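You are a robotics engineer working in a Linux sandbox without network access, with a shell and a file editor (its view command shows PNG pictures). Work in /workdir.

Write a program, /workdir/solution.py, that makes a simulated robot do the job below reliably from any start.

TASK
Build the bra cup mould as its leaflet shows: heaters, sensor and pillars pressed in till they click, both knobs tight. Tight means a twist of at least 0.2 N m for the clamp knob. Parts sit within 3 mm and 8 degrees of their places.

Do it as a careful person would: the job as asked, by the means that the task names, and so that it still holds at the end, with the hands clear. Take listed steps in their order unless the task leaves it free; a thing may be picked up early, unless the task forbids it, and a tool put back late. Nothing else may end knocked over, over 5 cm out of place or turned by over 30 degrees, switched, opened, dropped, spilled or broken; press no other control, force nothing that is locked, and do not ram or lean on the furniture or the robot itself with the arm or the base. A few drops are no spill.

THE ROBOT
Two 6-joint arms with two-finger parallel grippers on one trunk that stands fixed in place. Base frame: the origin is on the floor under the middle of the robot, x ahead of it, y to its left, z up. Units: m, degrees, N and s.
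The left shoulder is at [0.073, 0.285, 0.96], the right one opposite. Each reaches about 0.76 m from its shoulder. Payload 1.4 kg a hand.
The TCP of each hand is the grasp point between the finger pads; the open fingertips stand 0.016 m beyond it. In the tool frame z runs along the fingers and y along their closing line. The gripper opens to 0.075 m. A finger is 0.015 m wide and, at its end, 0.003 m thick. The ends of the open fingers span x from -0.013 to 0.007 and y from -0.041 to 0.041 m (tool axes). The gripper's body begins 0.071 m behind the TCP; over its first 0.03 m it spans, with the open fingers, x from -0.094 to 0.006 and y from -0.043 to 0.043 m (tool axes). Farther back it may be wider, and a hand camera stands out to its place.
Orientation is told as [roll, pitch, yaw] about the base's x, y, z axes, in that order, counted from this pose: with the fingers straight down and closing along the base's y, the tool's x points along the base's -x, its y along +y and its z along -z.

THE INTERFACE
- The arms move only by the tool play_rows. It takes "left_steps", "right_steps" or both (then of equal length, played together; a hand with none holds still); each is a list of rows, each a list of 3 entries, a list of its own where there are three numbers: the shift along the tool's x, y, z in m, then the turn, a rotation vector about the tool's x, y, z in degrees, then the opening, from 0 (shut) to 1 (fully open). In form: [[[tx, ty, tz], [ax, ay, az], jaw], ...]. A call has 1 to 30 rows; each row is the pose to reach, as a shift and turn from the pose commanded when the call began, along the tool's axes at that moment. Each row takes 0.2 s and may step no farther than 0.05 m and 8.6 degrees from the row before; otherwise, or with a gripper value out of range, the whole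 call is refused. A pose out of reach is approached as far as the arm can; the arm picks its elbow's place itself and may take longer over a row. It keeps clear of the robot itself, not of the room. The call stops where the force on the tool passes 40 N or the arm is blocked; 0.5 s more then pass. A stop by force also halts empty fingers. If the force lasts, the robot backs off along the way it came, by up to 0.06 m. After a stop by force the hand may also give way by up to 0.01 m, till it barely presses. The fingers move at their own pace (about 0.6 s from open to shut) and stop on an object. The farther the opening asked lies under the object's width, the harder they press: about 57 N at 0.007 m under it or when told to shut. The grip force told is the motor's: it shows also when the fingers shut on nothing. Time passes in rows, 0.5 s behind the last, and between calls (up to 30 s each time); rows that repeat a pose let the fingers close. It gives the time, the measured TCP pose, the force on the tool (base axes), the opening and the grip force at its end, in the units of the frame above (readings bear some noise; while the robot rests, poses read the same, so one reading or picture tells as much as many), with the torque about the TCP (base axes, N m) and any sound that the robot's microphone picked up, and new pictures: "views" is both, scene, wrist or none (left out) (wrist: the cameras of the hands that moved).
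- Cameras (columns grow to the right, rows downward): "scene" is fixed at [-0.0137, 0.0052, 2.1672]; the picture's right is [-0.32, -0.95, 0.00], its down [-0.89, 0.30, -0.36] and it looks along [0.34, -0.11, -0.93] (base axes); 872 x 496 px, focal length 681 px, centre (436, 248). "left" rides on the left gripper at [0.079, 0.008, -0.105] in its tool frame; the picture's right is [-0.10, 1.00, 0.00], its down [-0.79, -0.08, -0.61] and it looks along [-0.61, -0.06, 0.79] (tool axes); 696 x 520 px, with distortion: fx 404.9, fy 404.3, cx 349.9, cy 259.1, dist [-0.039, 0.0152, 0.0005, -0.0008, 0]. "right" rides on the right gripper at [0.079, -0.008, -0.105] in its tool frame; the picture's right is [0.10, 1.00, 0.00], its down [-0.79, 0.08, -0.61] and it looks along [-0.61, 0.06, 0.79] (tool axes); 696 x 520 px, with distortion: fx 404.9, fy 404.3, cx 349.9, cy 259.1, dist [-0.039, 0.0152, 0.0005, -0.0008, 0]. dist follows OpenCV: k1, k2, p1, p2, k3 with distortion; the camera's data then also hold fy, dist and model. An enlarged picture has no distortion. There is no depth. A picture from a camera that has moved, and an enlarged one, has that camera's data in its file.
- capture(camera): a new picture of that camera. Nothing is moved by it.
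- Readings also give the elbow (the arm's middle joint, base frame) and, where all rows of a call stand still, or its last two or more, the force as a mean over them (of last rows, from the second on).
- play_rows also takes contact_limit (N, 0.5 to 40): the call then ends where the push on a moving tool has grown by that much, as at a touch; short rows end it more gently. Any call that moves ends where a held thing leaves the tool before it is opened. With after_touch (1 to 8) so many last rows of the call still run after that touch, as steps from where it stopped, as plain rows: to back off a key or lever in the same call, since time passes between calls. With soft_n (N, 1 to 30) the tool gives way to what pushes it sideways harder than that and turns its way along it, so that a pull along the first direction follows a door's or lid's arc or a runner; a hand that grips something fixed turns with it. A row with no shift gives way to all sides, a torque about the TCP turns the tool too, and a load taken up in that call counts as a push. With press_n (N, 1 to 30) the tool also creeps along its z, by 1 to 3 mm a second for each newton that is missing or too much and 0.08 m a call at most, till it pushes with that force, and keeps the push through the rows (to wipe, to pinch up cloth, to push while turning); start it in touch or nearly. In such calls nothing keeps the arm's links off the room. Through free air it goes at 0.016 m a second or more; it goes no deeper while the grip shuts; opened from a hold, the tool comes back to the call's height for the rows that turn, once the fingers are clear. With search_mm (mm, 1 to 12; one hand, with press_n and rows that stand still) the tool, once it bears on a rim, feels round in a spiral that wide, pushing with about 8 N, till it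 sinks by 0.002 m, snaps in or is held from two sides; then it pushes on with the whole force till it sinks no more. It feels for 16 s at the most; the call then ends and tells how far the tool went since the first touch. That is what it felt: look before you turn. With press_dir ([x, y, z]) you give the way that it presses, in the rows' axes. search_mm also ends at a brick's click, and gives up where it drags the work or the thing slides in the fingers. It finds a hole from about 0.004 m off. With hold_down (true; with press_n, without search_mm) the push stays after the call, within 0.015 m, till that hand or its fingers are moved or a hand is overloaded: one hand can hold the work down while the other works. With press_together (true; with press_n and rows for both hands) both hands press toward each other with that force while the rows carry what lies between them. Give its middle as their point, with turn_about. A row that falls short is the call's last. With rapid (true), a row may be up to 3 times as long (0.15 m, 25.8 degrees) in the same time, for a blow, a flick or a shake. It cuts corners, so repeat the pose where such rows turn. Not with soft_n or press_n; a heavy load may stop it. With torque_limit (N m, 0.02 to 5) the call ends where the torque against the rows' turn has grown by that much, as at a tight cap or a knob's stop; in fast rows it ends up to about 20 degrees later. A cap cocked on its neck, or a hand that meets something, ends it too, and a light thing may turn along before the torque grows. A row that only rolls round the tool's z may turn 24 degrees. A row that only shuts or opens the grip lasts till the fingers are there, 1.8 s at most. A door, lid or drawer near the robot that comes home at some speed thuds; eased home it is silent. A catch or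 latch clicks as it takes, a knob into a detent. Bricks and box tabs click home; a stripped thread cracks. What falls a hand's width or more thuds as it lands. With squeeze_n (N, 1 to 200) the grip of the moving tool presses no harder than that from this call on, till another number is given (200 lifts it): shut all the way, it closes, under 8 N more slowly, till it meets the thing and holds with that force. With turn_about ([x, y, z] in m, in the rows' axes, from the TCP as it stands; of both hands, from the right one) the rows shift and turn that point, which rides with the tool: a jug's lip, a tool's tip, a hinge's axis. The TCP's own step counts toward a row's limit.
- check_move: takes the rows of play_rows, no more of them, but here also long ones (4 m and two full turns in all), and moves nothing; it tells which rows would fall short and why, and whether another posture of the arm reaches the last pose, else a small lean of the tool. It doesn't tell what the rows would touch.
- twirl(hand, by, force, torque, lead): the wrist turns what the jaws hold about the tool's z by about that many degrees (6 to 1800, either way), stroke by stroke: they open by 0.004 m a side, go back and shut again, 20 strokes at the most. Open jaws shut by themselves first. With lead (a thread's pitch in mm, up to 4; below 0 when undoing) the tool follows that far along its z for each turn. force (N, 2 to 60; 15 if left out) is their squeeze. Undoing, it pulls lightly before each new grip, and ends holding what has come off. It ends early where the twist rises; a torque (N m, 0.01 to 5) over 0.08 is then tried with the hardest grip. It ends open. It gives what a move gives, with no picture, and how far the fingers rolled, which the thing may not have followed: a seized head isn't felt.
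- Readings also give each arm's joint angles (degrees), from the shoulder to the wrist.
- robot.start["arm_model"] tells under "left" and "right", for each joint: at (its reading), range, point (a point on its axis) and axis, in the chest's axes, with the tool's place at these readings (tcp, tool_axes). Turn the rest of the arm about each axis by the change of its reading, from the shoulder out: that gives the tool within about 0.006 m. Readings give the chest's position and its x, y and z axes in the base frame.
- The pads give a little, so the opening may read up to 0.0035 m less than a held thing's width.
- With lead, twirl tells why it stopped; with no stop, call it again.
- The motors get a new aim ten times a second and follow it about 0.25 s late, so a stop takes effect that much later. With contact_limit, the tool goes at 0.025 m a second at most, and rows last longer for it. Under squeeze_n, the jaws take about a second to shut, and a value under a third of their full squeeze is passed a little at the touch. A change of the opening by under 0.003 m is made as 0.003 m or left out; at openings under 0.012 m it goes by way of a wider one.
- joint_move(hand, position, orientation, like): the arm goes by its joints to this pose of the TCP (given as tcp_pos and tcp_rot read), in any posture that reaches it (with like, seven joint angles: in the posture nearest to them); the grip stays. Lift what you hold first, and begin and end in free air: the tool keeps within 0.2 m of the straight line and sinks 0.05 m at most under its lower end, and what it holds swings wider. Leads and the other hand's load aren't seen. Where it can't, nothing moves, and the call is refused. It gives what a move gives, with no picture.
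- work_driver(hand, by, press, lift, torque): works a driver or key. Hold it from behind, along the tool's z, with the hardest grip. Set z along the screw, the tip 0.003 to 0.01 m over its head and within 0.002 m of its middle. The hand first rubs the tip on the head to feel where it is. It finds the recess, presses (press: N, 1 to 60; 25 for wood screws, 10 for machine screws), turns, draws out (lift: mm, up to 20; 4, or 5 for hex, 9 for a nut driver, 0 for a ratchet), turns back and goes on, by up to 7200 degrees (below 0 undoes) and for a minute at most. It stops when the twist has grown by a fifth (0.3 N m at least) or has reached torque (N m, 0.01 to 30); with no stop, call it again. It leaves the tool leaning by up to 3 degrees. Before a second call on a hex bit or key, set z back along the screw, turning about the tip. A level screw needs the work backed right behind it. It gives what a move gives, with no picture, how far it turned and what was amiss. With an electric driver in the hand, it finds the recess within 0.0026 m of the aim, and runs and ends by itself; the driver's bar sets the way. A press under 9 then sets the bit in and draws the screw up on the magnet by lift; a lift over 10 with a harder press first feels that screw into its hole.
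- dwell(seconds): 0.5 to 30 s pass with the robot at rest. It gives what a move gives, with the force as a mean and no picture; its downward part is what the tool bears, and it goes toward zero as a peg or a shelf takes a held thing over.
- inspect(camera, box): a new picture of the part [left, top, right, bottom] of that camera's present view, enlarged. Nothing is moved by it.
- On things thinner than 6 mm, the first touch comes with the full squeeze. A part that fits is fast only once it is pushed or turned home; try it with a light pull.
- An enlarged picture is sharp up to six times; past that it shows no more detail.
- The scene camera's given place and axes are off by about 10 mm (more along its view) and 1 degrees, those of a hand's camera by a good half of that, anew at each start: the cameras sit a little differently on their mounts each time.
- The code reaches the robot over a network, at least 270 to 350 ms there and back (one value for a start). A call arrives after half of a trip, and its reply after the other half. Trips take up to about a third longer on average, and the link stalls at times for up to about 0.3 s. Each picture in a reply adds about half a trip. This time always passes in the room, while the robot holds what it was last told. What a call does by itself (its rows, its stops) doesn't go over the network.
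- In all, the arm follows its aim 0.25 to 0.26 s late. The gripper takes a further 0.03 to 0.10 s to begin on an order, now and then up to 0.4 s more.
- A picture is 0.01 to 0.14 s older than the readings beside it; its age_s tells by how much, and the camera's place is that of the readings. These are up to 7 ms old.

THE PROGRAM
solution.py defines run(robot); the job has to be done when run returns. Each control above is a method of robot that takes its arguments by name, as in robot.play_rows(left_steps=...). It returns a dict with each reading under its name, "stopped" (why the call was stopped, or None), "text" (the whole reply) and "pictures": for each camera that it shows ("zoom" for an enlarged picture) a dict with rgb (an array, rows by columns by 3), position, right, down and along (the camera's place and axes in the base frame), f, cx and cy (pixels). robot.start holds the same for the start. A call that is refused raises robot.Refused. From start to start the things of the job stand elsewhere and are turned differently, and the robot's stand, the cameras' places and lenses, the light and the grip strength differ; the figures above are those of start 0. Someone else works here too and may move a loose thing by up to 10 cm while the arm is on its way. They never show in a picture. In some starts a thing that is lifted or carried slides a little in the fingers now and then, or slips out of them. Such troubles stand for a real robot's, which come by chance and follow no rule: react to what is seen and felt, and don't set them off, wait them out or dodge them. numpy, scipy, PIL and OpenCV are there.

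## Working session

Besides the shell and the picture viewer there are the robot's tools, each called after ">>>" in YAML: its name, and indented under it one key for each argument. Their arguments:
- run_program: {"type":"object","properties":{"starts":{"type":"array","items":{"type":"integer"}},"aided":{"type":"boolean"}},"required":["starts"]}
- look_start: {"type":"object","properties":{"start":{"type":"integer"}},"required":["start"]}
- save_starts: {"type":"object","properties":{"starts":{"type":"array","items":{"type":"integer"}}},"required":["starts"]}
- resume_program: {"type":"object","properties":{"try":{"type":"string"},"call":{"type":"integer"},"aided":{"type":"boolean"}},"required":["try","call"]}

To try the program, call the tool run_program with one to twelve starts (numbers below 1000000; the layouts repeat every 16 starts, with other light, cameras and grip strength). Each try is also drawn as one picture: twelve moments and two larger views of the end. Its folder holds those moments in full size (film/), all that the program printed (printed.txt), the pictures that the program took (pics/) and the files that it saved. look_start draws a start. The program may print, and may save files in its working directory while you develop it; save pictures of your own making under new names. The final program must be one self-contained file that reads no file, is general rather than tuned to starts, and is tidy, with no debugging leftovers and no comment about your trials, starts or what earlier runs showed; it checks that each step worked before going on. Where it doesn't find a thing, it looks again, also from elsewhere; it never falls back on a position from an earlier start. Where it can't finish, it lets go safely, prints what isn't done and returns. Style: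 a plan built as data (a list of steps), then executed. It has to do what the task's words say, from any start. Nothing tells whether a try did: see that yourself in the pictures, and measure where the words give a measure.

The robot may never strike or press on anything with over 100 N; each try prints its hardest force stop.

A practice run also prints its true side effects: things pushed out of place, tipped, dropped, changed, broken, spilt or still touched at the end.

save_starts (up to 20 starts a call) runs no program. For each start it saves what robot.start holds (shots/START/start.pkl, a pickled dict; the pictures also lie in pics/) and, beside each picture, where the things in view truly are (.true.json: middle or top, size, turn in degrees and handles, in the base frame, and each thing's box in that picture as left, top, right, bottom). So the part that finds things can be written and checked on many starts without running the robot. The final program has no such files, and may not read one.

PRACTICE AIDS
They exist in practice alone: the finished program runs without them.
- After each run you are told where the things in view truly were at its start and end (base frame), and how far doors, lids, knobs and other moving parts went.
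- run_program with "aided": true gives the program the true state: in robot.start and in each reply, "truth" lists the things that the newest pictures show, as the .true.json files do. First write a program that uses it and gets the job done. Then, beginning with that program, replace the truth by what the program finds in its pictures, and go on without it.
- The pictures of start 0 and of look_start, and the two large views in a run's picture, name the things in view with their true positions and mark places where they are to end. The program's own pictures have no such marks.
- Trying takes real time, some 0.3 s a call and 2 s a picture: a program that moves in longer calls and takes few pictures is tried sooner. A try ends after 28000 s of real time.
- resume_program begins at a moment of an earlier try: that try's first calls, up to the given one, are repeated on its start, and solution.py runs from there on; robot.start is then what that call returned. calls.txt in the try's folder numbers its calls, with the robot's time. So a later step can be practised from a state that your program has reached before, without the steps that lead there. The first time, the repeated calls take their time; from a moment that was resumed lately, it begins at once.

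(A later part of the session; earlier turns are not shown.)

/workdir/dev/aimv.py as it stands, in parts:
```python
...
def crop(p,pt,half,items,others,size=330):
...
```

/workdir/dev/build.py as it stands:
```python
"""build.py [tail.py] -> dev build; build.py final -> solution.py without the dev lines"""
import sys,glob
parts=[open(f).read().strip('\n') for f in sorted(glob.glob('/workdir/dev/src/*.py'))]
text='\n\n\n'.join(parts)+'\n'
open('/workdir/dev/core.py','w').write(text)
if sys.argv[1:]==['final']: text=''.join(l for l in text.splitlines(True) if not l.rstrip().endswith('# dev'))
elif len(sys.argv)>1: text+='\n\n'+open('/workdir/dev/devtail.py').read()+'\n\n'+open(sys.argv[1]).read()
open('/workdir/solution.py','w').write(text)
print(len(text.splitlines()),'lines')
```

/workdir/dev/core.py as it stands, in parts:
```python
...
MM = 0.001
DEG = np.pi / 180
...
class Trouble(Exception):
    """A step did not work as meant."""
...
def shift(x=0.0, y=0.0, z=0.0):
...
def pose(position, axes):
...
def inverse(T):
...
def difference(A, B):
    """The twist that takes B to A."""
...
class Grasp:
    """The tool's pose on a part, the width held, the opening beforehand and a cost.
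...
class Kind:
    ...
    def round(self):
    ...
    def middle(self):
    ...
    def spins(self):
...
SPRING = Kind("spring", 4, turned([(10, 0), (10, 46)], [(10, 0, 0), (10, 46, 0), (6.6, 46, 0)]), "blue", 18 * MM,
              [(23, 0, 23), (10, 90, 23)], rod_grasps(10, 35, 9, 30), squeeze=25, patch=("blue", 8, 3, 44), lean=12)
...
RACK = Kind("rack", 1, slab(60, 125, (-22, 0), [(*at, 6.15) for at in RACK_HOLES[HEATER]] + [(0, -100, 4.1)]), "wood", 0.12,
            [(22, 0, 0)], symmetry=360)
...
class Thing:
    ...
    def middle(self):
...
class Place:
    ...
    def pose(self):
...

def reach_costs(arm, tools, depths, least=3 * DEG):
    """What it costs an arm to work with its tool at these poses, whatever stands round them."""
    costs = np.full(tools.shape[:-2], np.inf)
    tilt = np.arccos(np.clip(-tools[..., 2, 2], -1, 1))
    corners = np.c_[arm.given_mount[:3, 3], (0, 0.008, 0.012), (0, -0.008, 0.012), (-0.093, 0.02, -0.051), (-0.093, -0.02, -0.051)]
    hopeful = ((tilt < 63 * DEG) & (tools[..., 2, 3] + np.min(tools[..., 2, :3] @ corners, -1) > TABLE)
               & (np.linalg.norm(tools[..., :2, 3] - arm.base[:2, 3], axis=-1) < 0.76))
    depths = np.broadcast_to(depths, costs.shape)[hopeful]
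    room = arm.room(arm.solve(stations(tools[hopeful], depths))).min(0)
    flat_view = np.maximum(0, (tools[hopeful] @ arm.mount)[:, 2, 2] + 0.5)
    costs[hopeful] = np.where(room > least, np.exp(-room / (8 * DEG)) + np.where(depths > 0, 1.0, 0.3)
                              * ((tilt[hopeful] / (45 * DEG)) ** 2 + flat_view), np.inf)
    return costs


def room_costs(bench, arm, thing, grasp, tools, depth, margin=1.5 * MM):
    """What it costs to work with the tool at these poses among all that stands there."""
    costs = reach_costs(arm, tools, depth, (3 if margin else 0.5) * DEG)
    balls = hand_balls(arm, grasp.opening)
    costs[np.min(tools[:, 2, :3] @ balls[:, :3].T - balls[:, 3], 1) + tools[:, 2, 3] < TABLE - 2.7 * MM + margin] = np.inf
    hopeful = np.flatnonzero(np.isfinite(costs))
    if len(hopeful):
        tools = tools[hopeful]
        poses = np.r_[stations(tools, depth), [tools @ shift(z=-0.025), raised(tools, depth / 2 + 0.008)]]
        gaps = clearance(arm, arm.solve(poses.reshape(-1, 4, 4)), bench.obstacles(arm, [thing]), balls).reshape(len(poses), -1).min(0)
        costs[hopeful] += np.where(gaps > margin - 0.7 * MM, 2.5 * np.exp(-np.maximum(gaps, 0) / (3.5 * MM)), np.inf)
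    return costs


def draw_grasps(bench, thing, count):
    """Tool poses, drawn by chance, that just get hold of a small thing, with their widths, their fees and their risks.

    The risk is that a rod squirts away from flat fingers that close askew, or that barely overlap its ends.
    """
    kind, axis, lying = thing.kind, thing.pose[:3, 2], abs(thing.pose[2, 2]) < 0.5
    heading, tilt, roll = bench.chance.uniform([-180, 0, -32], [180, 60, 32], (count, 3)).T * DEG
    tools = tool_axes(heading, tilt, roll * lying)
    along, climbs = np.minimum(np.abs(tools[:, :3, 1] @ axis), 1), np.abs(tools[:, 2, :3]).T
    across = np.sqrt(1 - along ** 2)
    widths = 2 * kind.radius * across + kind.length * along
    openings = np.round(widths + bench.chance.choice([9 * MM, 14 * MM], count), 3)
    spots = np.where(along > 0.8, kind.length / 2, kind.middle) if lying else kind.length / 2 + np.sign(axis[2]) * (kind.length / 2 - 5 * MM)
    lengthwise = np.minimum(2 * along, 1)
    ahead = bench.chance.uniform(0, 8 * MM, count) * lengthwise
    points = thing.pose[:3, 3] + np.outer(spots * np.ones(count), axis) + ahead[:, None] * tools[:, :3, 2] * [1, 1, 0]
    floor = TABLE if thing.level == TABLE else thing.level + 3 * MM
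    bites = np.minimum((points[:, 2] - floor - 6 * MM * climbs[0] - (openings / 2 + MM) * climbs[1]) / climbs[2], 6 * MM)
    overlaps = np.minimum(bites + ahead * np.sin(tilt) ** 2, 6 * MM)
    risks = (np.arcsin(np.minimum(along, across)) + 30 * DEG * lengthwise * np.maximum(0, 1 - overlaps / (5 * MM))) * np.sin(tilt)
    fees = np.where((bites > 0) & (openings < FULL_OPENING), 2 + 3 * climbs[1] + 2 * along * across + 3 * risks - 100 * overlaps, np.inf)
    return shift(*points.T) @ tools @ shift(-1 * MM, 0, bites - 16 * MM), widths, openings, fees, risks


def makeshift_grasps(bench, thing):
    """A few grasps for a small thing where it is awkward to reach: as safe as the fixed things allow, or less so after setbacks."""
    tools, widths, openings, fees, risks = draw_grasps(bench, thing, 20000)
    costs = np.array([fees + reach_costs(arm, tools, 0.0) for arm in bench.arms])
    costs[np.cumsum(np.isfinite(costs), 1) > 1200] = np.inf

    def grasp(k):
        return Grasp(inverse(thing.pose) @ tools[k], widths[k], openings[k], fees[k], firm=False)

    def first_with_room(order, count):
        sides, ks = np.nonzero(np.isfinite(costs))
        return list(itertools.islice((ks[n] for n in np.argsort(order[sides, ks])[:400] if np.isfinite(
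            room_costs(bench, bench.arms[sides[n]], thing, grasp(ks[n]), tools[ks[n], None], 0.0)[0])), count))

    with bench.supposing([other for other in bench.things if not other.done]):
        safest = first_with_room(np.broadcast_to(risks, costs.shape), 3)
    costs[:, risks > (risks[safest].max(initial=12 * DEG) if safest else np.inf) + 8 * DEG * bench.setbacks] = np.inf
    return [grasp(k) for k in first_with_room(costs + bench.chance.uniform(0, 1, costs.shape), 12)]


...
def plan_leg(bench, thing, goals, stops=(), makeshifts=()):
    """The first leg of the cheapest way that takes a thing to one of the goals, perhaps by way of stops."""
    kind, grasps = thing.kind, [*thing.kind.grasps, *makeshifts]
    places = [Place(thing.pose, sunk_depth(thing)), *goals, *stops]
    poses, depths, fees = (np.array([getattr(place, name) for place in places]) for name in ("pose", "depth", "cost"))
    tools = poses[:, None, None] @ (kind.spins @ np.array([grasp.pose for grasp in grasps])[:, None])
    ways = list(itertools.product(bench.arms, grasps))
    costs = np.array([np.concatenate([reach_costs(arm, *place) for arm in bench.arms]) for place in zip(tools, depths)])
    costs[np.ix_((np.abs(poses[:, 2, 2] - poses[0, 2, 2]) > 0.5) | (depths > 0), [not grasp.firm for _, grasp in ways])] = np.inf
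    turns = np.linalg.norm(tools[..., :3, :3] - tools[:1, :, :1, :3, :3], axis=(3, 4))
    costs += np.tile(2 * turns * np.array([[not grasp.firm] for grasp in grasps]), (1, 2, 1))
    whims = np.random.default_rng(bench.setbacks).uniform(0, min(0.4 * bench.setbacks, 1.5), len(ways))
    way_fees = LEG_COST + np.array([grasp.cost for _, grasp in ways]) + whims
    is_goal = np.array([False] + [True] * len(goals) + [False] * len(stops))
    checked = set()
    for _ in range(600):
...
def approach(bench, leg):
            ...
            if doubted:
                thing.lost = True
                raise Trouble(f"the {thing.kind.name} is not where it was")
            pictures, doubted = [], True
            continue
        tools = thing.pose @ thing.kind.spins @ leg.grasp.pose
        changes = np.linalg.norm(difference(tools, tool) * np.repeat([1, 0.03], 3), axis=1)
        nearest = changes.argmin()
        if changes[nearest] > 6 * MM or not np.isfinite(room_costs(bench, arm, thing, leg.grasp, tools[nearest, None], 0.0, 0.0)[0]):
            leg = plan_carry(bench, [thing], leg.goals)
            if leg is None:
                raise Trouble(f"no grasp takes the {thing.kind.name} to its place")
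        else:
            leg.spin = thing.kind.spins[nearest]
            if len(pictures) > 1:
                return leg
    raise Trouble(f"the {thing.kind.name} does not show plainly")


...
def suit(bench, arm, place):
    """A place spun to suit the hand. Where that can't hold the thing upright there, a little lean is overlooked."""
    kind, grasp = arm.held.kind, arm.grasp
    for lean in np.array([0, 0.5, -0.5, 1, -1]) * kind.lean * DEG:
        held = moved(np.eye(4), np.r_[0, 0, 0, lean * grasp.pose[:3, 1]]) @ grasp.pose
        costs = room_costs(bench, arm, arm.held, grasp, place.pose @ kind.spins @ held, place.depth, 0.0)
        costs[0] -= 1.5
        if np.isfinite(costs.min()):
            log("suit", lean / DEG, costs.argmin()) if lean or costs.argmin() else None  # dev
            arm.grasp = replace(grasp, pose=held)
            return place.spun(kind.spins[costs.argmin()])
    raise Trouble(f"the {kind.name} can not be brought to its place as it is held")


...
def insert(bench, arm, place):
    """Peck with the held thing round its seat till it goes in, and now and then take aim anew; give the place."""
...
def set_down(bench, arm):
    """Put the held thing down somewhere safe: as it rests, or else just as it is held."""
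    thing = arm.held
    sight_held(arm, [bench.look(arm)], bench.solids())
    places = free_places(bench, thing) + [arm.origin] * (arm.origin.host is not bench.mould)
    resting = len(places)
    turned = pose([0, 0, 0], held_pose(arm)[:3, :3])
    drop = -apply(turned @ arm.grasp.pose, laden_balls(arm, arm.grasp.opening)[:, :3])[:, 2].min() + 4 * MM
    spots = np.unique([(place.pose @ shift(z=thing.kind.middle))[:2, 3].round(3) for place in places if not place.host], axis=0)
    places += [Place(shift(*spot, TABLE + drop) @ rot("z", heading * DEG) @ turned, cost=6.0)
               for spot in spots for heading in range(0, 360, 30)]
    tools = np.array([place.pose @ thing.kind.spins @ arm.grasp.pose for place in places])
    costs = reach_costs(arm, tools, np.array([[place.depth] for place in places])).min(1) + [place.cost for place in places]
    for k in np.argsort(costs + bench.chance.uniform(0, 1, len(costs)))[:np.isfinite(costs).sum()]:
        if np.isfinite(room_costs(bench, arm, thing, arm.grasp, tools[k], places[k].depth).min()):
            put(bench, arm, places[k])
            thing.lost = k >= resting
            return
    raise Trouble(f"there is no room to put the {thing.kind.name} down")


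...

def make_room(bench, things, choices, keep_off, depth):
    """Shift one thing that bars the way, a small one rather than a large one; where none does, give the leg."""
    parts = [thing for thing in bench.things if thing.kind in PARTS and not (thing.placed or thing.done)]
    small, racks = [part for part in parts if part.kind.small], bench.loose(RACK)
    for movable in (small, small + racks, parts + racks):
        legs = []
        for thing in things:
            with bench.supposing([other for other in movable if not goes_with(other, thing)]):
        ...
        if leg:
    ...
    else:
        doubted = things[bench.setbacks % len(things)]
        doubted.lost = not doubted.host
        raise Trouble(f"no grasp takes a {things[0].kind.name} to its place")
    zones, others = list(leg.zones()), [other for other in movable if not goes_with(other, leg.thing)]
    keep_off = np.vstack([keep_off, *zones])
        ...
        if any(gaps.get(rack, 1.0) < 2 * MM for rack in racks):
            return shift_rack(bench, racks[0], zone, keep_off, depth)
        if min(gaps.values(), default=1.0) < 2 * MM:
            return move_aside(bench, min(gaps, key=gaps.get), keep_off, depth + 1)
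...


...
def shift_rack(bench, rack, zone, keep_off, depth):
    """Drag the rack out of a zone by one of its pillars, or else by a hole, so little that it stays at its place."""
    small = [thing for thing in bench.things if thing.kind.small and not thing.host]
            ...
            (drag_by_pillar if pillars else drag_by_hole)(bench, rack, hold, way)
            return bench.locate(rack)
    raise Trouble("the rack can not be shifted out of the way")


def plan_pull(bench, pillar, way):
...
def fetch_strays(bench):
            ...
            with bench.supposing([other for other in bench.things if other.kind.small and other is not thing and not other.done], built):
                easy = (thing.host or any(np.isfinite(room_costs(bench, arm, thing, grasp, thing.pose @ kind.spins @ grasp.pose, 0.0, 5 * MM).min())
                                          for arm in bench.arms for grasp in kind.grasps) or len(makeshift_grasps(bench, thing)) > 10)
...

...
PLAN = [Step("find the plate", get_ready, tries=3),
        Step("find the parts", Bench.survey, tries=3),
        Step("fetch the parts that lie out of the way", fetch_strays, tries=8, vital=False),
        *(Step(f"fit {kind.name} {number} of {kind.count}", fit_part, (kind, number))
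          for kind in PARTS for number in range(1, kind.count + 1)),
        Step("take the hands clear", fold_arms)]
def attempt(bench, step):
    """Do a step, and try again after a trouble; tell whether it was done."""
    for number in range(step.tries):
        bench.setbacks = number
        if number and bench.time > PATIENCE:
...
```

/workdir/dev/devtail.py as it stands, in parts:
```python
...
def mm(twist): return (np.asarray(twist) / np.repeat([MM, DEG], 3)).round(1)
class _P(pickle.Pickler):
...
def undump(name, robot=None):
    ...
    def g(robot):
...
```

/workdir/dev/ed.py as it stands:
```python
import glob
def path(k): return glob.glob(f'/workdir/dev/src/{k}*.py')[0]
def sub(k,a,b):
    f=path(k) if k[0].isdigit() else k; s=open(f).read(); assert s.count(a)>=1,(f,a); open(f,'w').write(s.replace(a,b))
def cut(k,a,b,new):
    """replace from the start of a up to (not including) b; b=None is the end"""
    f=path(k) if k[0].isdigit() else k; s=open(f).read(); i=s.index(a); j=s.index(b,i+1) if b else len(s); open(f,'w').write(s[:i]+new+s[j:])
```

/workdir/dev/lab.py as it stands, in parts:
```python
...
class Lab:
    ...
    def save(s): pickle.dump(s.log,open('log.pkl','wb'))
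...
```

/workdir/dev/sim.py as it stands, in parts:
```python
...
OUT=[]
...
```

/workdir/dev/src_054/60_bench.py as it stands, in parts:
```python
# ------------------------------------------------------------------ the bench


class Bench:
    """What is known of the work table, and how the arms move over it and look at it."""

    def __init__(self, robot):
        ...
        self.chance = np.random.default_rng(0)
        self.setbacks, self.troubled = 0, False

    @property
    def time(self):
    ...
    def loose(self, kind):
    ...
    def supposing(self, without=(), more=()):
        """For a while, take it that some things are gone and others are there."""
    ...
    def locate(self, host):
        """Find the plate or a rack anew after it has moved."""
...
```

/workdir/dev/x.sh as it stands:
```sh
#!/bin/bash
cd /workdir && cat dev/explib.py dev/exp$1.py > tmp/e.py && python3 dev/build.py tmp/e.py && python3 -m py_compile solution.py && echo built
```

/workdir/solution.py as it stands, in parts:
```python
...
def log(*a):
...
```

```bash
cd /workdir; cat > tmp/t121.py <<'E'
import sys; sys.path[:0]=['/workdir/dev']
from world import *
B=undump('/workdir/runs/053_start105/cp560.pkl')
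print([(t.kind.name,(t.middle/MM).round()) for t in B.things if not t.done], B.mould.pose[:3,3])
r=B.loose(RACK)[0]; print(mm(difference(r.pose,B.rack_home)))
sp=max(B.loose(SPRING),key=lambda t:t.middle[0]); T0=sp.pose.copy()
for t in B.loose(SPRING):
    if t is not sp: B.things.remove(t)
arm=B.arms[0]
for d in [(0,0,0),(4,0,0),(8,0,0),(-4,0,0),(-8,0,0),(0,6,0),(0,-6,0)]:
    sp.pose=shift(*np.array(d)*MM)@T0; t0=time.time()
    tools,widths,openings,fees,risks=draw_grasps(B,sp,20000)
    c=fees+reach_costs(arm,tools,0.0); ks=np.flatnonzero(np.isfinite(c))[:400]
    ok=[k for k in ks if np.isfinite(room_costs(B,arm,sp,Grasp(inverse(sp.pose)@tools[k],widths[k],openings[k]),tools[k,None],0.0)[0])]
    with B.supposing([r]): ok2=[k for k in ks if np.isfinite(room_costs(B,arm,sp,Grasp(inverse(sp.pose)@tools[k],widths[k],openings[k]),tools[k,None],0.0)[0])]
    firm=[n for n,g in enumerate(SPRING.grasps) if np.isfinite(room_costs(B,arm,sp,g,sp.pose@SPRING.spins@g.pose,0.0)).any()]
    print(d,'reach',np.isfinite(c).sum(),'ok',len(ok),'no rack',len(ok2),'of',len(ks),'firm',firm,'tilts',np.percentile(np.arccos(-tools[ks,2,2])/DEG,[0,50,100]).round(),np.sort(np.arccos(-tools[ok,2,2])/DEG).round()[[0,-1]] if ok else '',f'{time.time()-t0:.0f}s',flush=True)
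E
timeout 120 python3 tmp/t121.py; sed -n 145,330p dev/src/60_bench.py; python3 - <<'E'
from PIL import Image
ims=[Image.open(f'/workdir/runs/054_start121/pics/{n}_right.png').resize((464,347)) for n in (622,625,627)]
W=Image.new('RGB',(464*3,347))
for k,i in enumerate(ims): W.paste(i,(464*k,0))
W.save('/workdir/tmp/v.png')
E
for n in 622 625 627; do cut -c1-150 runs/054_start121/pics/${n}_right.json; echo; done
```

```text
[('rack', array([ 616., -503.,  761.])), ('frame', array([642., 127., 759.])), ('die rack', array([479., 158., 760.])), ('spring', array([ 754., -448.,  763.])), ('knob', array([ 382., -508.,  750.])), ('knob', array([ 445., -394.,  750.]))] [ 0.6  -0.19  0.76]
[-26.3 -24.7   0.2  -0.6   0.3  10.4]
(0, 0, 0) reach 161 ok 73 no rack 161 of 161 firm [] tilts [55. 58. 60.] [55. 58.] 3s
(4, 0, 0) reach 110 ok 25 no rack 110 of 110 firm [] tilts [56. 59. 60.] [56. 58.] 2s
(8, 0, 0) reach 73 ok 5 no rack 73 of 73 firm [] tilts [57. 59. 60.] [57. 57.] 2s
(-4, 0, 0) reach 228 ok 101 no rack 228 of 228 firm [] tilts [54. 58. 60.] [54. 58.] 5s
(-8, 0, 0) reach 284 ok 162 no rack 284 of 284 firm [] tilts [52. 57. 60.] [52. 59.] 4s
(0, 6, 0) reach 196 ok 84 no rack 196 of 196 firm [] tilts [54. 58. 60.] [54. 59.] 4s
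(0, -6, 0) reach 166 ok 70 no rack 166 of 166 firm [] tilts [55. 58. 60.] [55. 58.] 3s
        end_on = (thing.kind is PILLAR) * (np.abs(unit(cameras[:, :3, 3] - thing.middle) @ thing.pose[:3, 2]) > np.cos(20 * DEG))
        self.travel(arm, q[np.argsort(np.linalg.norm(q - like, axis=1) + 2 * cameras[:, 2, 2] + 3 * hidden + 2 * end_on)], FULL_OPENING)
        return self.look(arm)

    def look(self, arm):
        picture = arm.look().cover(hand_solids(arm.width).at(arm.tool))
        keep(picture, f"p{arm.robot.n}")  # dev
        return picture

    def watch(self, arm, host, point):
        """An enlarged picture, set right by a host, of a point where an arm works; the resting arm takes it, if it can."""
        watcher = self.other(arm)
        wide = self.last_pictures[watcher.side].at(watcher.tool @ watcher.mount)
        middle, size = wide.project(point), np.array(wide.rgb.shape[1::-1])
        if not (self.folded(watcher) and wide.sees(middle) and np.linalg.norm(point - wide.eye) < 1.0):
            return []
        half = size * np.clip(0.1 / np.linalg.norm(point - wide.eye), 0.1, 0.2)
        middle = np.clip(middle, half, size - half)
        screen = arm_solids(arm, arm.joints, hand_solids(arm.width)) + hand_solids(watcher.width).at(watcher.tool)
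        picture = watcher.zoom(np.r_[middle - half, middle + half]).cover(screen)
        keep(picture, f"p{arm.robot.n}")  # dev
        return self.set_right(picture, host, held_solids(arm))

    def fit_host(self, host, picture, others, axes=None):
        """Fit the plate or a rack where it is thought to be, or up to 2 cm from there along the first two of some axes."""
        shape, others = self.shape_of(host), self.solids([host] + self.guests(host)) + others
        if axes is None:
            return fit_outline([picture], shape, host.pose, freedom([3, 3, 1.5], [0.2, 0.2, 0.8]), 6 * MM, others)
        offsets = np.stack(grid(*[np.arange(-20, 21, 2) * MM] * 2, [0.0]), 1) @ axes.T
        guess = search_outline([picture], shape, host.pose[None], offsets, 1.5 * MM, 1)[0][1]
        return fit_outline([picture], shape, guess, freedom([3, 3, 3], [0.4, 0.4, 0.8]), 3 * MM, others)

    def set_right(self, picture, host, others):
        """The picture with its camera placed so that a host shows where it is known to be; none, where it does not show."""
        fit = self.fit_host(host, picture, others, picture.place[:3, :3])
        log("watch", host.kind.name, round(fit.support, 2), fit.count, mm(difference(fit.pose, host.pose)))  # dev
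        if fit.support < (0.35 if fit.count > 300 else 0.4) or fit.count < 60:
            return []
        return [picture.at(host.pose @ inverse(fit.pose) @ picture.place).cover(picture.screen)]

    # ---- calibrating on the plate

    def see_plate(self, picture, slack):
        """The plate's pose as its holes show in this picture, or None."""
        holes = np.multiply(PLATE_HOLES, MM)
        T, matched = match_holes(picture, holes, PLATE_TOP, slack, self.mould.pose if self.mould else None)
        if len(matched) < 5:
            return None
        points = np.c_[holes[list(matched), :2], np.zeros(len(matched))]
        pixels, twists = np.array(list(matched.values())), freedom([30] * 3, [5] * 3)
        amounts = least_squares(lambda a: np.r_[(picture.project(apply(moved(T, twists @ a), points)) - pixels).ravel(), a],
                                np.zeros(6), loss="soft_l1").x
        fit = fit_outline([picture], PLATE.shape, moved(T, twists @ amounts), freedom([5] * 3, [1.5] * 3), 3 * MM)
        return fit.pose if fit.support > 0.55 else None

    def find_plate(self, arm):
        for x, y in ((0.52, -0.07), (0.45, -0.2), (0.62, -0.1), (0.45, 0.05)) * 2:
            q = viewpoints(arm, [(x, y, PLATE_TOP)], (0.38, 0.44), (15, 45), self.obstacles(arm), self.chance)
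            if len(q):
                self.travel(arm, q[np.abs(q - arm.joints).sum(1).argsort()])
                picture = self.look(arm)
                T = self.see_plate(picture, 0.2)
                if T is not None:
                    self.mould = Thing(PLATE, flat(T, PLATE_TOP), sure=True, done=True)
                    self.things.append(self.mould)
                    arm.calibrate(self.mould.pose @ inverse(T) @ picture.place)
                    self.centre_on(arm)
                    return
        raise Trouble("the plate is not in sight")

    def centre_on(self, arm):
        """Shift and turn the world frame so that this arm's base lies where the robot tells it."""
        change = flat(arm.given_base) @ inverse(flat(arm.base @ rot("z", arm.errors[6])))
        self.mould.pose = change @ self.mould.pose
        arm.views = [(joints, change @ place) for joints, place in arm.views]
        arm.calibrate(arm.views.pop()[1])
        self.table, self.leaflet = self.mould.pose, WIDE_LEAFLET.at(self.mould.pose)

    def calibrate(self, arm, count=9):
        """Look at the plate from postures that differ much and fit the arm's errors; give the pictures."""
        taken, pictures = [arm.joints], []
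        for attempt in range(2 * count):
            q = self.views_of(arm, self.mould.middle, 0.36 - 0.035 * min(len(arm.views), 3))
            novelty = np.linalg.norm((q[:, None] - taken) * [2, 1, 1, 1, 1, 0.5], axis=2).min(1)
            steep = -(arm.base @ forward(q) @ arm.mount)[:, 2, 2]
            self.travel(arm, q[np.argsort(-novelty if arm.views else 0.3 * np.abs(q[:, 4]) - steep - attempt * novelty)])
            taken.append(arm.joints)
            picture = self.look(arm)
            T = self.see_plate(picture, 0.2 if len(arm.views) < 3 else 0.06)
            log(arm.side, attempt, None if T is None else mm(difference(T, self.mould.pose)))  # dev
            if T is not None:
                arm.calibrate(self.mould.pose @ inverse(T) @ picture.place)
                pictures.append(picture)
                if arm is self.arms[0]:
                    self.centre_on(arm)
            if len(arm.views) >= count:
                break
        if len(pictures) < 5:
            raise Trouble(f"the {arm.side} camera does not make out the plate")
        self.last_pictures[arm.side] = pictures[-1]
        arm.rest = watching_posture(arm, self.mould.middle + 0.02 * Z)
        return [p.at(place).cover(p.screen.at(place @ inverse(p.place)))
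                for p, (_, place) in zip(pictures, arm.views[-len(pictures):])]

    def find_leaflet(self, pictures):
        """Place the leaflet, and by it the table's edges."""
        offsets = np.stack(grid(np.arange(-0.05, 0.051, 0.004), np.arange(-0.08, 0.081, 0.005), [0.0]), 1)
        plate = flat(self.mould.pose, TABLE)
        guesses = search_outline(pictures, LEAFLET, plate @ shift(0.148) @ rot("z", np.arange(-10, 11) * DEG), offsets, 3 * MM, 3)
        fit = max((fit_outline(pictures, LEAFLET, T, freedom([3, 3, 1], [0.1, 1, 0.7]), 4 * MM) for _, T in guesses),
                  key=lambda fit: fit.support)
        log("leaflet", fit.support, fit.count, mm(difference(fit.pose, self.mould.pose)))  # dev
        if fit.support > 0.4:
            self.leaflet = LEAFLET.solids.at(flat(fit.pose, TABLE))
        self.front = (inverse(plate) @ fit.pose)[0, 3] - LEAFLET_SETBACK
        spots = np.stack(grid(np.arange(0.1, 1.1, 0.015), np.arange(-1.0, 0.7, 0.015), [TABLE]), 1)
        self.spots = spots[self.on_table(spots, -0.03) & (self.leaflet.distance(spots) > 0.005)]
        self.bare = np.zeros(len(self.spots))

    # ---- finding the parts

    def sight(self, picture, eye, axes):
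        """How well a camera like this picture's would show each spot of the table from a place."""
        rays = self.spots + 0.015 * Z - eye
        length = np.linalg.norm(rays, axis=1)
        pixels = picture.project(picture.eye + rays @ axes @ picture.place[:3, :3].T)
        return (picture.sees(pixels) * picture.sample(picture.open_view, pixels[None])[0]
                * np.clip((-rays[:, 2] / length - 0.35) / 0.35, 0, 1) * np.clip((0.6 - length) / 0.17, 0, 1))

    def scan(self, need, least):
        """Pictures from the places that show most of the spots that need a look."""
        need = need * (self.solids().distance(self.spots + 0.01 * Z) > 0)
        arm = min(self.arms, key=self.folded)
        for _ in range(24):
            options = []
            for hand in (arm, self.other(arm)) if need.max() > 0.3 else ():
                q = viewpoints(hand, self.spots[need > 0.3], (0.3, 0.45), (0, 48), self.obstacles(hand), self.chance)
                for joints, camera in zip(q, hand.base @ forward(q) @ hand.mount):
                    gain = np.minimum(need, self.sight(self.last_pictures[hand.side], camera[:3, 3], camera[:3, :3])).sum()
                    options.append((gain / (1 + 0.08 * np.abs(joints - hand.joints).sum() + 0.6 * (hand is not arm)), hand, joints))
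            if not options or max(option[0] for option in options) < least:
                return
            options.sort(key=lambda option: -option[0])
            arm = options[0][1]
            self.travel(arm, [joints for _, hand, joints in options if hand is arm], FULL_OPENING)
            picture = self.look(arm)
            shown = self.sight(picture, picture.eye, picture.place[:3, :3])
            hidden = self.solids().hide(self.spots + 0.01 * Z, picture.eye)
            need = np.maximum(0, need - shown * np.where(hidden, 0.4, 1.0))
            self.note_table(picture, arm, (shown > 0) & ~hidden)
            yield picture

    def note_table(self, picture, arm, shown):
        """Learn the table's colour, and which of its spots are bare."""
        cells = self.spots[:, None] + np.stack(grid([-5, 0, 5], [-5, 0, 5], [0]), 1) * MM
        tones = picture.sample(picture.tone, picture.project(cells))
        self.table_tones[arm.side].append(tones[shown & self.on_table(self.spots, 0.02) & (np.ptp(tones[:, 4], axis=1) < 0.35), 4])
        known = np.concatenate(self.table_tones[arm.side])
        if len(known):
            arm.table_tone[:] = np.median(known, 0)
        hue = np.sort(np.ptp(tones - arm.table_tone, axis=2), 1)[:, -3]
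        self.bare += shown * np.where(hue < 0.12, 1.0, -1.0)

    def note(self, thing, others):
        """Note a sighted thing, unless it lies in something or is known better already."""
        hull = np.r_[skin(thing.solids), [thing.middle]]
        twins = [twin for twin in self.things if twin.kind is thing.kind
                 and (twin.solids.distance(hull).min() < -1.5 * MM or np.linalg.norm(twin.middle - thing.middle) < 0.7 * thing.kind.size)]
        if ((thing.host or np.mean(others.distance(hull) < -3 * MM) < 0.02)
                and all(twin.merit < thing.merit and not twin.sure for twin in twins)):
            self.things = [other for other in self.things if other not in twins] + [thing]

    def detect(self, picture, kind, level=TABLE, witnesses=()):
        """Note the things of a kind that a picture shows on a level. The dark hole for a die is not taken for a knob."""
        others = self.solids(self.loose(kind) + (self.loose(DIE_RACK) if kind is DIE else self.loose(DIE) * (kind is DIE_RACK)))
        holes = [seat.pose[:2, 3] for host in [self.mould, *self.loose(DIE_RACK)] for seat in self.seats(host, DIE) if kind is KNOB]
        points = seeds(picture, kind, level)
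        points = points[self.on_table(points, -0.04)]
        if kind.tint:
            points = points[(others.distance(points) > 2 * MM) & ~others.hide(points, picture.eye)]
        if level > TABLE:
            points = points[others.distance(points * [1, 1, 0] + level * Z) < (2 if kind.tint else 40) * MM]
        for fit in sightings(picture, kind, level, points[:24] if kind.tint and kind is not DIE else points, others):
            thing = Thing(kind, rested(kind, fit.pose) if kind.small else fit.pose)
            middle = thing.middle[None] * [1, 1, 0] + level * Z
            if kind is PILLAR:
{"position": [0.3888, -0.0323, 0.9089], "right": [0.1971, 0.9799, -0.0312], "down": [0.4264, -0.057, 0.9027], "along": [0.8828, -0.1912, -0.4291], "f"

{"position": [0.6241, -0.4069, 0.9739], "right": [0.7061, -0.4172, 0.5722], "down": [-0.5688, -0.8154, 0.1074], "along": [0.4217, -0.4013, -0.8131], "

{"position": [0.5667, -0.4288, 0.8072], "right": [0.0633, 0.9964, -0.0565], "down": [-0.026, 0.0582, 0.998], "along": [0.9976, -0.0616, 0.0295], "f": 
```

View /workdir/tmp/v.png

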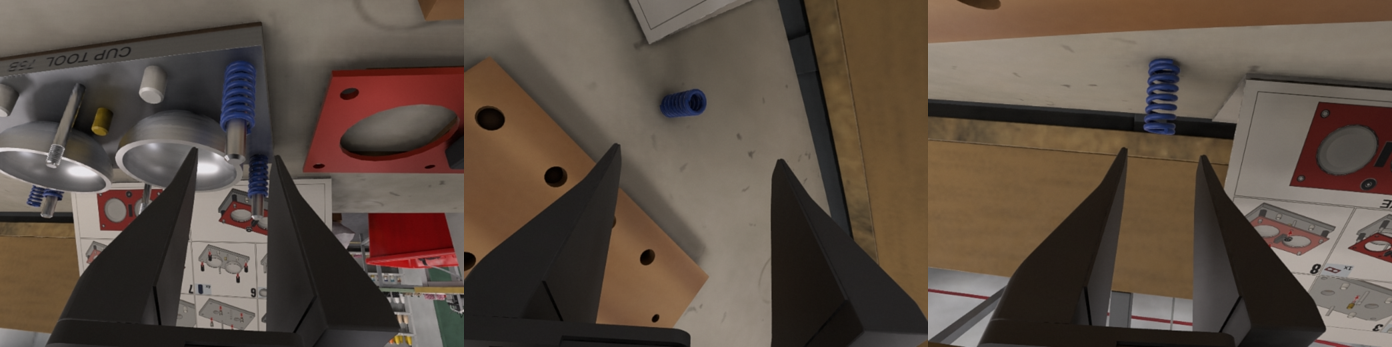

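```bash
cd /workdir; grep -n "reach_costs(\|room_costs(" dev/src/*.py | cut -c1-220; grep -n -A12 "def room\|def reach" dev/src/30_arm.py; grep -n -A32 "def recheck" dev/src/60_bench.py; sed -n 118,150p dev/src/50_motion.py
cat > tmp/e56.py <<'E'
import sys; sys.path.insert(0,'/workdir/dev')
from ed import *
sub('60','''        self.setbacks, self.troubled = 0, False
''','''        self.setbacks, self.troubled, self.margin = 0, False, MARGIN
''')
sub('60','''# ------------------------------------------------------------------ the bench

''','''# ------------------------------------------------------------------ the bench

MARGIN = 1.5 * MM  # the room to spare that a plan asks for; it is given up bit by bit where no plan is found

''')
sub('70','def reach_costs(arm, tools, depths, least=3 * DEG):','def reach_costs(arm, tools, depths, margin):')
sub('70','    costs[hopeful] = np.where(room > least, np.exp','    least = np.clip(3 * margin / MARGIN, 0.5, 3) * DEG\n    costs[hopeful] = np.where(room > least, np.exp')
sub('70','tools, depth, margin=1.5 * MM):','tools, depth, extra=0.0):')
sub('70','    costs = reach_costs(arm, tools, depth, (3 if margin else 0.5) * DEG)\n','    margin = bench.margin + extra\n    costs = reach_costs(arm, tools, depth, margin)\n')
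sub('70','reach_costs(arm, tools, 0.0) for','reach_costs(arm, tools, 0.0, bench.margin) for')
sub('70','reach_costs(arm, *place)','reach_costs(arm, *place, bench.margin)')
sub('70','/ climbs[2], 6 * MM)\n','/ climbs[2], deepest)\n')
sub('70','    bites = np.minimum(','    deepest = np.minimum(bench.chance.uniform(6 * MM - 2 * (MARGIN - bench.margin), 9 * MM, count), 6 * MM)\n    bites = np.minimum(')
sub('80','tools[nearest, None], 0.0, 0.0)','tools[nearest, None], 0.0, -MARGIN)')
sub('80','place.depth, 0.0)','place.depth, -MARGIN)')
sub('80','for place in places])).min(1)','for place in places]), bench.margin).min(1)')
sub('82','0.0, 5 * MM).min())','0.0, 3.5 * MM).min())')
sub('82','''        doubted = things[bench.setbacks % len(things)]
        doubted.lost = not doubted.host
        raise Trouble(f"no grasp takes a {things[0].kind.name} to its place")
''','''        raise dead_end(bench, things[bench.setbacks % len(things)])
''')
sub('82','''            return shift_rack(bench, racks[0], zone, keep_off, depth)
''','''            if shift_rack(bench, racks[0], zone, keep_off, depth):
                return None
            raise dead_end(bench, leg.thing)
''')
sub('82','''def make_room(''','''def dead_end(bench, thing):
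    """The trouble that no way is found for a thing; it will be sought anew, and then less room asked for."""
    thing.lost, bench.margin = not thing.host, max(bench.margin - MARGIN / 2, 0.0)
    return Trouble(f"no grasp takes the {thing.kind.name} to its place")


def make_room(''')
sub('82','''so little that it stays at its place."""''','''so little that it stays at its place; tell whether it was."""''')
sub('82','''            return bench.locate(rack)
    raise Trouble("the rack can not be shifted out of the way")
''','''            bench.locate(rack)
            return True
    return False
''')
sub('90','''    for number in range(step.tries):
''','''    bench.margin = MARGIN
    for number in range(step.tries):
''')
E
python3 tmp/e56.py; grep -n -A28 "def locate" dev/src/60_bench.py
```

```text
dev/src/70_planning.py:67:def reach_costs(arm, tools, depths, least=3 * DEG):
dev/src/70_planning.py:82:def room_costs(bench, arm, thing, grasp, tools, depth, margin=1.5 * MM):
dev/src/70_planning.py:84:    costs = reach_costs(arm, tools, depth, (3 if margin else 0.5) * DEG)
dev/src/70_planning.py:123:    costs = np.array([fees + reach_costs(arm, tools, 0.0) for arm in bench.arms])
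dev/src/70_planning.py:132:            room_costs(bench, bench.arms[sides[n]], thing, grasp(ks[n]), tools[ks[n], None], 0.0)[0])), count))
dev/src/70_planning.py:172:    costs = np.array([np.concatenate([reach_costs(arm, *place) for arm in bench.arms]) for place in zip(tools, depths)])
dev/src/70_planning.py:198:            costs[at, way] = room_costs(bench, ways[way][0], thing, ways[way][1], tools[at, way % len(grasps)], depths[at])
dev/src/80_handling.py:28:        if changes[nearest] > 6 * MM or not np.isfinite(room_costs(bench, arm, thing, leg.grasp, tools[nearest, None], 0.0, 0.0)[0]):
dev/src/80_handling.py:172:        costs = room_costs(bench, arm, arm.held, grasp, place.pose @ kind.spins @ held, place.depth, 0.0)
dev/src/80_handling.py:332:    costs = reach_costs(arm, tools, np.array([[place.depth] for place in places])).min(1) + [place.cost for place in places]
dev/src/80_handling.py:334:        if np.isfinite(room_costs(bench, arm, thing, arm.grasp, tools[k], places[k].depth).min()):
dev/src/80_handling.py:365:        costs = np.maximum(*(room_costs(bench, arm, thing, tips, poses, 5 * MM) for poses in (tools, shift(*way) @ tools)))
dev/src/82_room.py:135:                easy = (thing.host or any(np.isfinite(room_costs(bench, arm, thing, grasp, thing.pose @ kind.spins @ grasp.pose, 0.0, 5 * MM).min())
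dev/src/85_knobs.py:31:            cost = room_costs(bench, arm, knob, grasp, knob.pose @ tools[None, len(tools) // 2], 0.0)[0]
136:    def room(self, q):
137-        """The least angle left to a joint's limit; below zero where out of reach."""
138-        motors = q - self.errors[6:12]
139-        room = np.minimum(motors - self.limits[0], self.limits[1] - motors)
140-        room[..., 2] = np.minimum(room[..., 2], np.minimum(q[..., 2], motors[..., 2]) - ELBOW_BEND - 12 * DEG)
141-        return np.nan_to_num(room.min(-1), nan=-1.0)
142-
143-    def calibrate(self, place):
144-        """Refit the arm's errors, given where its camera truly is now."""
145-        self.views.append((self.motors - gear_slip(self.motors, self.command), place))
146-        joints, places = map(np.array, zip(*self.views))
147-
148-        def misfit(sizes):
--
222:    def reach(self, poses):
223-        path = self.solve(poses)
224-        if self.room(path).min() < -0.5 * DEG:
225-            raise Trouble(f"the {self.side} arm does not reach")
226-        return path
227-
228-    def line(self, T, step=0.015, **options):
229-        """Move the tool straight to a pose."""
230-        twist = difference(T, self.tool)
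231-        count = int(max(np.linalg.norm(twist[:3]) / step, np.linalg.norm(twist[3:]) / (5 * DEG))) + 1
232-        self.follow(self.reach(between(self.tool, T, count)), **options)
233-
234-    def push(self, poses, forces, way=-Z, lever=np.zeros(3), **options):
382:    def recheck(self, thing, pictures):
383-        """Correct a thing's pose by close pictures; tell whether the last one shows it there."""
384-        kind, others, picture = thing.kind, self.surroundings(thing), pictures[-1]
385-        if thing.host:
386-            if not self.place_host(thing.host, picture) and len(pictures) == 1 and thing.host is not self.mould:
387-                thing.host.lost = True
388-                raise Trouble(f"the {thing.host.kind.name} is not where it was")
389-            fit = fit_thing([picture], kind, thing.pose, freedom([1.5, 1.5, 2 if kind in SNAPS else 0.5], [0.5] * 3), 3 * MM, others)
390-        else:
391-            fit = refit(pictures, kind, thing.pose, others)
392-            for guess in sightings(picture, kind, thing.level, thing.middle[None], others)[:3] if kind.round else ():
393-                rival = refit(pictures, kind, guess.pose, others, tries=1)
394-                if rival.merit > 1.15 * fit.merit and (rival.count > fit.count / 2 or not fit.good):
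395-                    fit = rival
396-            if kind is PILLAR:
397-                fit.pose = likelier_way_round(fit.pose, thing.pose)
398-        last = fit_thing([picture], kind, fit.pose, 0.5 * slack_of(kind), 3 * MM, others)
399-        log("recheck", kind.name, round(fit.support, 2), round(last.support, 2), last.count, round(last.colour, 2), mm(difference(fit.pose, thing.pose)))  # dev
400-        shows = last.support > (0.4 if len(pictures) == 1 else 0.2)
401-        if kind is PILLAR and not thing.sure:
402-            shows = last.good if thing.host else like_pillar(picture, last)
403-        if shows:
404-            thing.sure, thing.pose = True, rested(kind, fit.pose) if kind.small and not thing.host else fit.pose
405-            thing.sunk = np.clip(1.3 * (thing.middle[2] - (fit.pose @ shift(z=kind.middle))[2, 3] - 1.5 * MM), 0, 6 * MM)
406-        return shows
407-
408-    def missing(self, kind):
409-        return kind.count - sum(thing.kind is kind and thing.sure for thing in self.things)
410-
411-    def sift(self, kind, trust, ghosts):
412-        """Keep the best sighted things of a kind; those with less merit than is trusted have to show from near too."""
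413-        for thing in sorted([thing for thing in self.loose(kind) if not thing.sure], key=lambda thing: -thing.merit):
414-            if self.missing(kind) > 0 and sum(np.linalg.norm(thing.middle - ghost) < 0.01 for ghost in ghosts) < 2:
        if grow(other, one[-1][-1]):
            corners, kept = np.r_[trees[0][-1], trees[1][-1][::-1]], [0]
            for k in range(1, len(corners) - 1):
                if not free_part(corners[kept[-1]], corners[k + 1])[1]:
                    kept.append(k)
            return corners[kept + [-1]]
    return None


def route(arm, start, goal, solids, balls, chance):
    """A joint path that keeps clear, by lifting at the shoulder, folding the arm or swerving on the way."""
    def detours(q):
        lifted = [q - [0, angle * DEG, 0, 0, 0, 0] for angle in (0, 5, 11, 20)]
        return lifted + [q + share * (arm.rest - q) * [0, 1, 1, 1, 1, 0] for share in (0.5, 1.0)]

    def margins(path, slope=0.2):
        """How much more room each posture has than it needs, which grows by a slope away from the ends."""
        away = np.linalg.norm(forward(path)[:, None, :3, 3] - forward(ends)[:, :3, 3], axis=2)
        spare = lowest(arm, path, balls) - np.minimum((end_heights + 0.5 * np.maximum(away - 0.02, 0)).min(1), TABLE + 0.07)
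        gaps = clearance(arm, path, solids, balls) - np.minimum((end_gaps + np.multiply.outer(slope, away)).min(-1), 0.02)
        return np.where(arm.room(path) < min(0.0, arm.room(ends).min()) - 0.01 * DEG, -1.0, np.minimum(spare, gaps))

    ends, ups, downs = np.array([start, goal]), detours(start), detours(goal)
    end_gaps, end_heights = clearance(arm, ends, solids, balls) - 2 * MM, lowest(arm, ends, balls) - 3 * MM
    pairs = sorted(itertools.product(range(6), repeat=2), key=sum)
    ways = [[ups[a], downs[b]] for a, b in pairs] + [[ups[a], arm.rest, downs[b]] for a, b in pairs[:10]]
    ways += [[ups[a], (ups[k] + downs[k]) / 2 + chance.normal(size=6) * (8 + 3 * k) * DEG, downs[b] + chance.normal(size=6) * 2 * b * DEG]
             for a, b, k in chance.integers([3, 3, 5], size=(55, 3))]
    best, best_merit = None, -np.inf
    for count, way in enumerate(ways):
        handicap, corners = count * 0.1 * MM, np.array([start, *way, goal])
        if best_merit >= -handicap:
            break
365:    def locate(self, host):
366-        """Find the plate or a rack anew after it has moved."""
367-        arm, shape = self.nearest_arm(host.middle), self.shape_of(host)
368-        others = self.solids([host] + self.guests(host))
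369-        offsets = np.stack(grid(*[np.arange(-0.114, 0.115, 0.006)] * 2, [0.0]), 1)
370-        for attempt in range(4):
371-            turn = 180 if attempt and host is not self.mould and self.guests(host) else 42
372-            poses = flat(host.pose, TABLE + host.kind.rests[0][0] * MM) @ rot("z", np.arange(-turn, turn + 1, 3) * DEG)
373-            picture = self.view(arm, host, 0.3 + 0.02 * attempt, attempt)
374-            fits = [fit_outline([picture], shape, T, slack_of(host.kind), 7 * MM, others)
375-                    for _, T in search_outline([picture], shape, poses, offsets, 4 * MM, 5)]
376-            fit = max(fits, key=lambda fit: fit.merit)
377-            log("locate", host.kind.name, round(fit.support, 2), fit.count, mm(difference(fit.pose, host.pose)))  # dev
378-            unmoved = np.linalg.norm(difference(fit.pose, host.pose) * np.repeat([1, 0.1], 3)) < 0.015
379-            if fit.support > 0.7 - 0.06 * attempt - 0.15 * unmoved and fit.count > 80:
380-                host.lost = False
381-                return self.set_pose(host, fit.pose)
382-        raise Trouble(f"the {host.kind.name} is not in sight")
383-
384-    def recheck(self, thing, pictures):
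385-        """Correct a thing's pose by close pictures; tell whether the last one shows it there."""
386-        kind, others, picture = thing.kind, self.surroundings(thing), pictures[-1]
387-        if thing.host:
388-            if not self.place_host(thing.host, picture) and len(pictures) == 1 and thing.host is not self.mould:
389-                thing.host.lost = True
390-                raise Trouble(f"the {thing.host.kind.name} is not where it was")
391-            fit = fit_thing([picture], kind, thing.pose, freedom([1.5, 1.5, 2 if kind in SNAPS else 0.5], [0.5] * 3), 3 * MM, others)
392-        else:
393-            fit = refit(pictures, kind, thing.pose, others)
```

```bash
cd /workdir; python3 - <<'E'
import sys; sys.path.insert(0,'/workdir/dev')
from ed import *
sub('80','raise Trouble(f"no grasp takes the {thing.kind.name} to its place")','raise dead_end(bench, thing)')
E
diff -r dev/src_054 dev/src | grep '^[<>]' | cut -c1-200; dev/x.sh 20
cat > tmp/t121.py <<'E'
import sys; sys.path[:0]=['/workdir/dev']
import sim
from sim import *
for dx in map(int,sys.argv[1:]):
    OUT.clear(); B=undump('/workdir/runs/053_start105/cp560.pkl'); B.name=0; t0=time.time()
    sp=max(B.loose(SPRING),key=lambda t:t.middle[0]); sp.pose=shift(dx*MM)@sp.pose
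    ok=S.attempt(B,replace(next(s for s in PLAN if s.name=='fit spring 4 of 4'),tries=5))
    print(dx,ok,B.margin,f'{time.time()-t0:.0f}s',' '.join(OUT),flush=True)
E
(timeout 170 python3 tmp/t121.py 0 10 18 > tmp/a1.txt 2>&1 & timeout 170 python3 tmp/t121.py 6 14 22 > tmp/a2.txt 2>&1; wait); cat tmp/a1.txt tmp/a2.txt
```

```text
> MARGIN = 1.5 * MM  # the room to spare that a plan asks for; it is given up bit by bit where no plan is found
> 
<         self.setbacks, self.troubled = 0, False
>         self.setbacks, self.troubled, self.margin = 0, False, MARGIN
< def reach_costs(arm, tools, depths, least=3 * DEG):
> def reach_costs(arm, tools, depths, margin):
>     least = np.clip(3 * margin / MARGIN, 0.5, 3) * DEG
< def room_costs(bench, arm, thing, grasp, tools, depth, margin=1.5 * MM):
> def room_costs(bench, arm, thing, grasp, tools, depth, extra=0.0):
<     costs = reach_costs(arm, tools, depth, (3 if margin else 0.5) * DEG)
>     margin = bench.margin + extra
>     costs = reach_costs(arm, tools, depth, margin)
<     bites = np.minimum((points[:, 2] - floor - 6 * MM * climbs[0] - (openings / 2 + MM) * climbs[1]) / climbs[2], 6 * MM)
>     deepest = np.minimum(bench.chance.uniform(6 * MM - 2 * (MARGIN - bench.margin), 9 * MM, count), 6 * MM)
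>     bites = np.minimum((points[:, 2] - floor - 6 * MM * climbs[0] - (openings / 2 + MM) * climbs[1]) / climbs[2], deepest)
<     costs = np.array([fees + reach_costs(arm, tools, 0.0) for arm in bench.arms])
>     costs = np.array([fees + reach_costs(arm, tools, 0.0, bench.margin) for arm in bench.arms])
<     costs = np.array([np.concatenate([reach_costs(arm, *place) for arm in bench.arms]) for place in zip(tools, depths)])
>     costs = np.array([np.concatenate([reach_costs(arm, *place, bench.margin) for arm in bench.arms]) for place in zip(tools, depths)])
<         if changes[nearest] > 6 * MM or not np.isfinite(room_costs(bench, arm, thing, leg.grasp, tools[nearest, None], 0.0, 0.0)[0]):
>         if changes[nearest] > 6 * MM or not np.isfinite(room_costs(bench, arm, thing, leg.grasp, tools[nearest, None], 0.0, -MARGIN)[0]):
<                 raise Trouble(f"no grasp takes the {thing.kind.name} to its place")
>                 raise dead_end(bench, thing)
<         costs = room_costs(bench, arm, arm.held, grasp, place.pose @ kind.spins @ held, place.depth, 0.0)
>         costs = room_costs(bench, arm, arm.held, grasp, place.pose @ kind.spins @ held, place.depth, -MARGIN)
<     costs = reach_costs(arm, tools, np.array([[place.depth] for place in places])).min(1) + [place.cost for place in places]
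>     costs = reach_costs(arm, tools, np.array([[place.depth] for place in places]), bench.margin).min(1) + [place.cost for place in places]
> def dead_end(bench, thing):
>     """The trouble that no way is found for a thing; it will be sought anew, and then less room asked for."""
>     thing.lost, bench.margin = not thing.host, max(bench.margin - MARGIN / 2, 0.0)
>     return Trouble(f"no grasp takes the {thing.kind.name} to its place")
> 
> 
<         doubted = things[bench.setbacks % len(things)]
<         doubted.lost = not doubted.host
<         raise Trouble(f"no grasp takes a {things[0].kind.name} to its place")
>         raise dead_end(bench, things[bench.setbacks % len(things)])
<             return shift_rack(bench, racks[0], zone, keep_off, depth)
>             if shift_rack(bench, racks[0], zone, keep_off, depth):
>                 return None
>             raise dead_end(bench, leg.thing)
<     """Drag the rack out of a zone by one of its pillars, or else by a hole, so little that it stays at its place."""
>     """Drag the rack out of a zone by one of its pillars, or else by a hole, so little that it stays at its place; tell whether it was."""
<             return bench.locate(rack)
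<     raise Trouble("the rack can not be shifted out of the way")
>             bench.locate(rack)
>             return True
>     return False
<                 easy = (thing.host or any(np.isfinite(room_costs(bench, arm, thing, grasp, thing.pose @ kind.spins @ grasp.pose, 0.0, 5 * MM).min())
>                 easy = (thing.host or any(np.isfinite(room_costs(bench, arm, thing, grasp, thing.pose @ kind.spins @ grasp.pose, 0.0, 3.5 * MM).min())
>     bench.margin = MARGIN
3012 lines
built
0 True 0.0015 3s spR>t spr>P
10 True 0.00075 7s !![fit spring 4 of 4: no grasp takes the spring to its place] spR>t(11) spr>P
18 False 0.0 14s !![fit spring 4 of 4: no grasp takes the spring to its place] !![fit spring 4 of 4: no grasp takes the spring to its place] !![fit spring 4 of 4: no grasp takes the spring to its place] !![fit spring 4 of 4: no grasp takes the spring to its place] !![fit spring 4 of 4: no grasp takes the spring to its place]
6 True 0.0015 2s spR>t spr>P
14 True 0.0 9s !![fit spring 4 of 4: no grasp takes the spring to its place] !![fit spring 4 of 4: no grasp takes the spring to its place] spR>t(12) spr>P
22 False 0.0 7s !![fit spring 4 of 4: no grasp takes the spring to its place] !![fit spring 4 of 4: no grasp takes the spring to its place] !![fit spring 4 of 4: no grasp takes the spring to its place] !![fit spring 4 of 4: no grasp takes the spring to its place] !![fit spring 4 of 4: no grasp takes the spring to its place]
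```

```bash
cd /workdir; python3 dev/build.py final; python3 tmp/lint.py | grep -v "unused local"; grep -c "log(\"" solution.py; cp -r dev/src dev/src_055; cp solution.py dev/final_055.py
for d in runs/054_* runs/053_* runs/052_*; do echo $d $(stat -c %y $d/solution.py | cut -c12-19) $(stat -c %y $d/pics/* 2>/dev/null| cut -c12-19 | sort | sed -n '1p;$p') $(stat -c %y $d/calls.txt | cut -c12-19); done
python3 - <<'E'
from PIL import Image
W=Image.new('RGB',(1280,400*3))
for k,s in enumerate((116,117,118,119,120)):
    im=Image.open(f'/workdir/runs/054_start{s}/film.png')
    W.paste(im.crop((0,600,640,1000)),(640*(k%2),400*(k//2)))
W.save('/workdir/tmp/v.png')
E
ls runs/054_start116/film
```

```text
2828 lines
0
runs/054_start116 21:10:56 00:00:00 00:00:00 00:00:00
runs/054_start117 21:11:18 00:00:00 00:00:00 00:00:00
runs/054_start118 21:10:56 00:00:00 00:00:00 00:00:00
runs/054_start119 21:10:55 00:00:00 00:00:00 00:00:00
runs/054_start120 21:10:55 00:00:00 00:00:00 00:00:00
runs/054_start121 21:11:18 00:00:00 00:00:00 00:00:00
runs/053_start102 18:40:39 00:00:00 00:00:00 00:00:00
runs/053_start103 18:39:42 00:00:00 00:00:00 00:00:00
runs/053_start104 18:40:42 00:00:00 00:00:00 00:00:00
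runs/053_start105 18:40:13 00:00:00 00:00:00 00:00:00
runs/053_start106 18:40:41 00:00:00 00:00:00 00:00:00
runs/053_start108 18:40:43 00:00:00 00:00:00 00:00:00
runs/053_start110 18:39:42 00:00:00 00:00:00 00:00:00
runs/053_start111 18:40:14 00:00:00 00:00:00 00:00:00
runs/053_start112 18:40:09 00:00:00 00:00:00 00:00:00
runs/053_start113 18:39:42 00:00:00 00:00:00 00:00:00
runs/053_start114 18:39:42 00:00:00 00:00:00 00:00:00
runs/053_start115 18:40:10 00:00:00 00:00:00 00:00:00
runs/052_start42 17:31:35 00:00:00 00:00:00 00:00:00
runs/052_start48 17:31:35 00:00:00 00:00:00 00:00:00
runs/052_start56 17:31:35 00:00:00 00:00:00 00:00:00
00_0s.png
01_54s.png
02_123s.png
03_214s.png
04_373s.png
05_598s.png
06_819s.png
07_1069s.png
08_1318s.png
09_1626s.png
10_2004s.png
11_2435s.png
```

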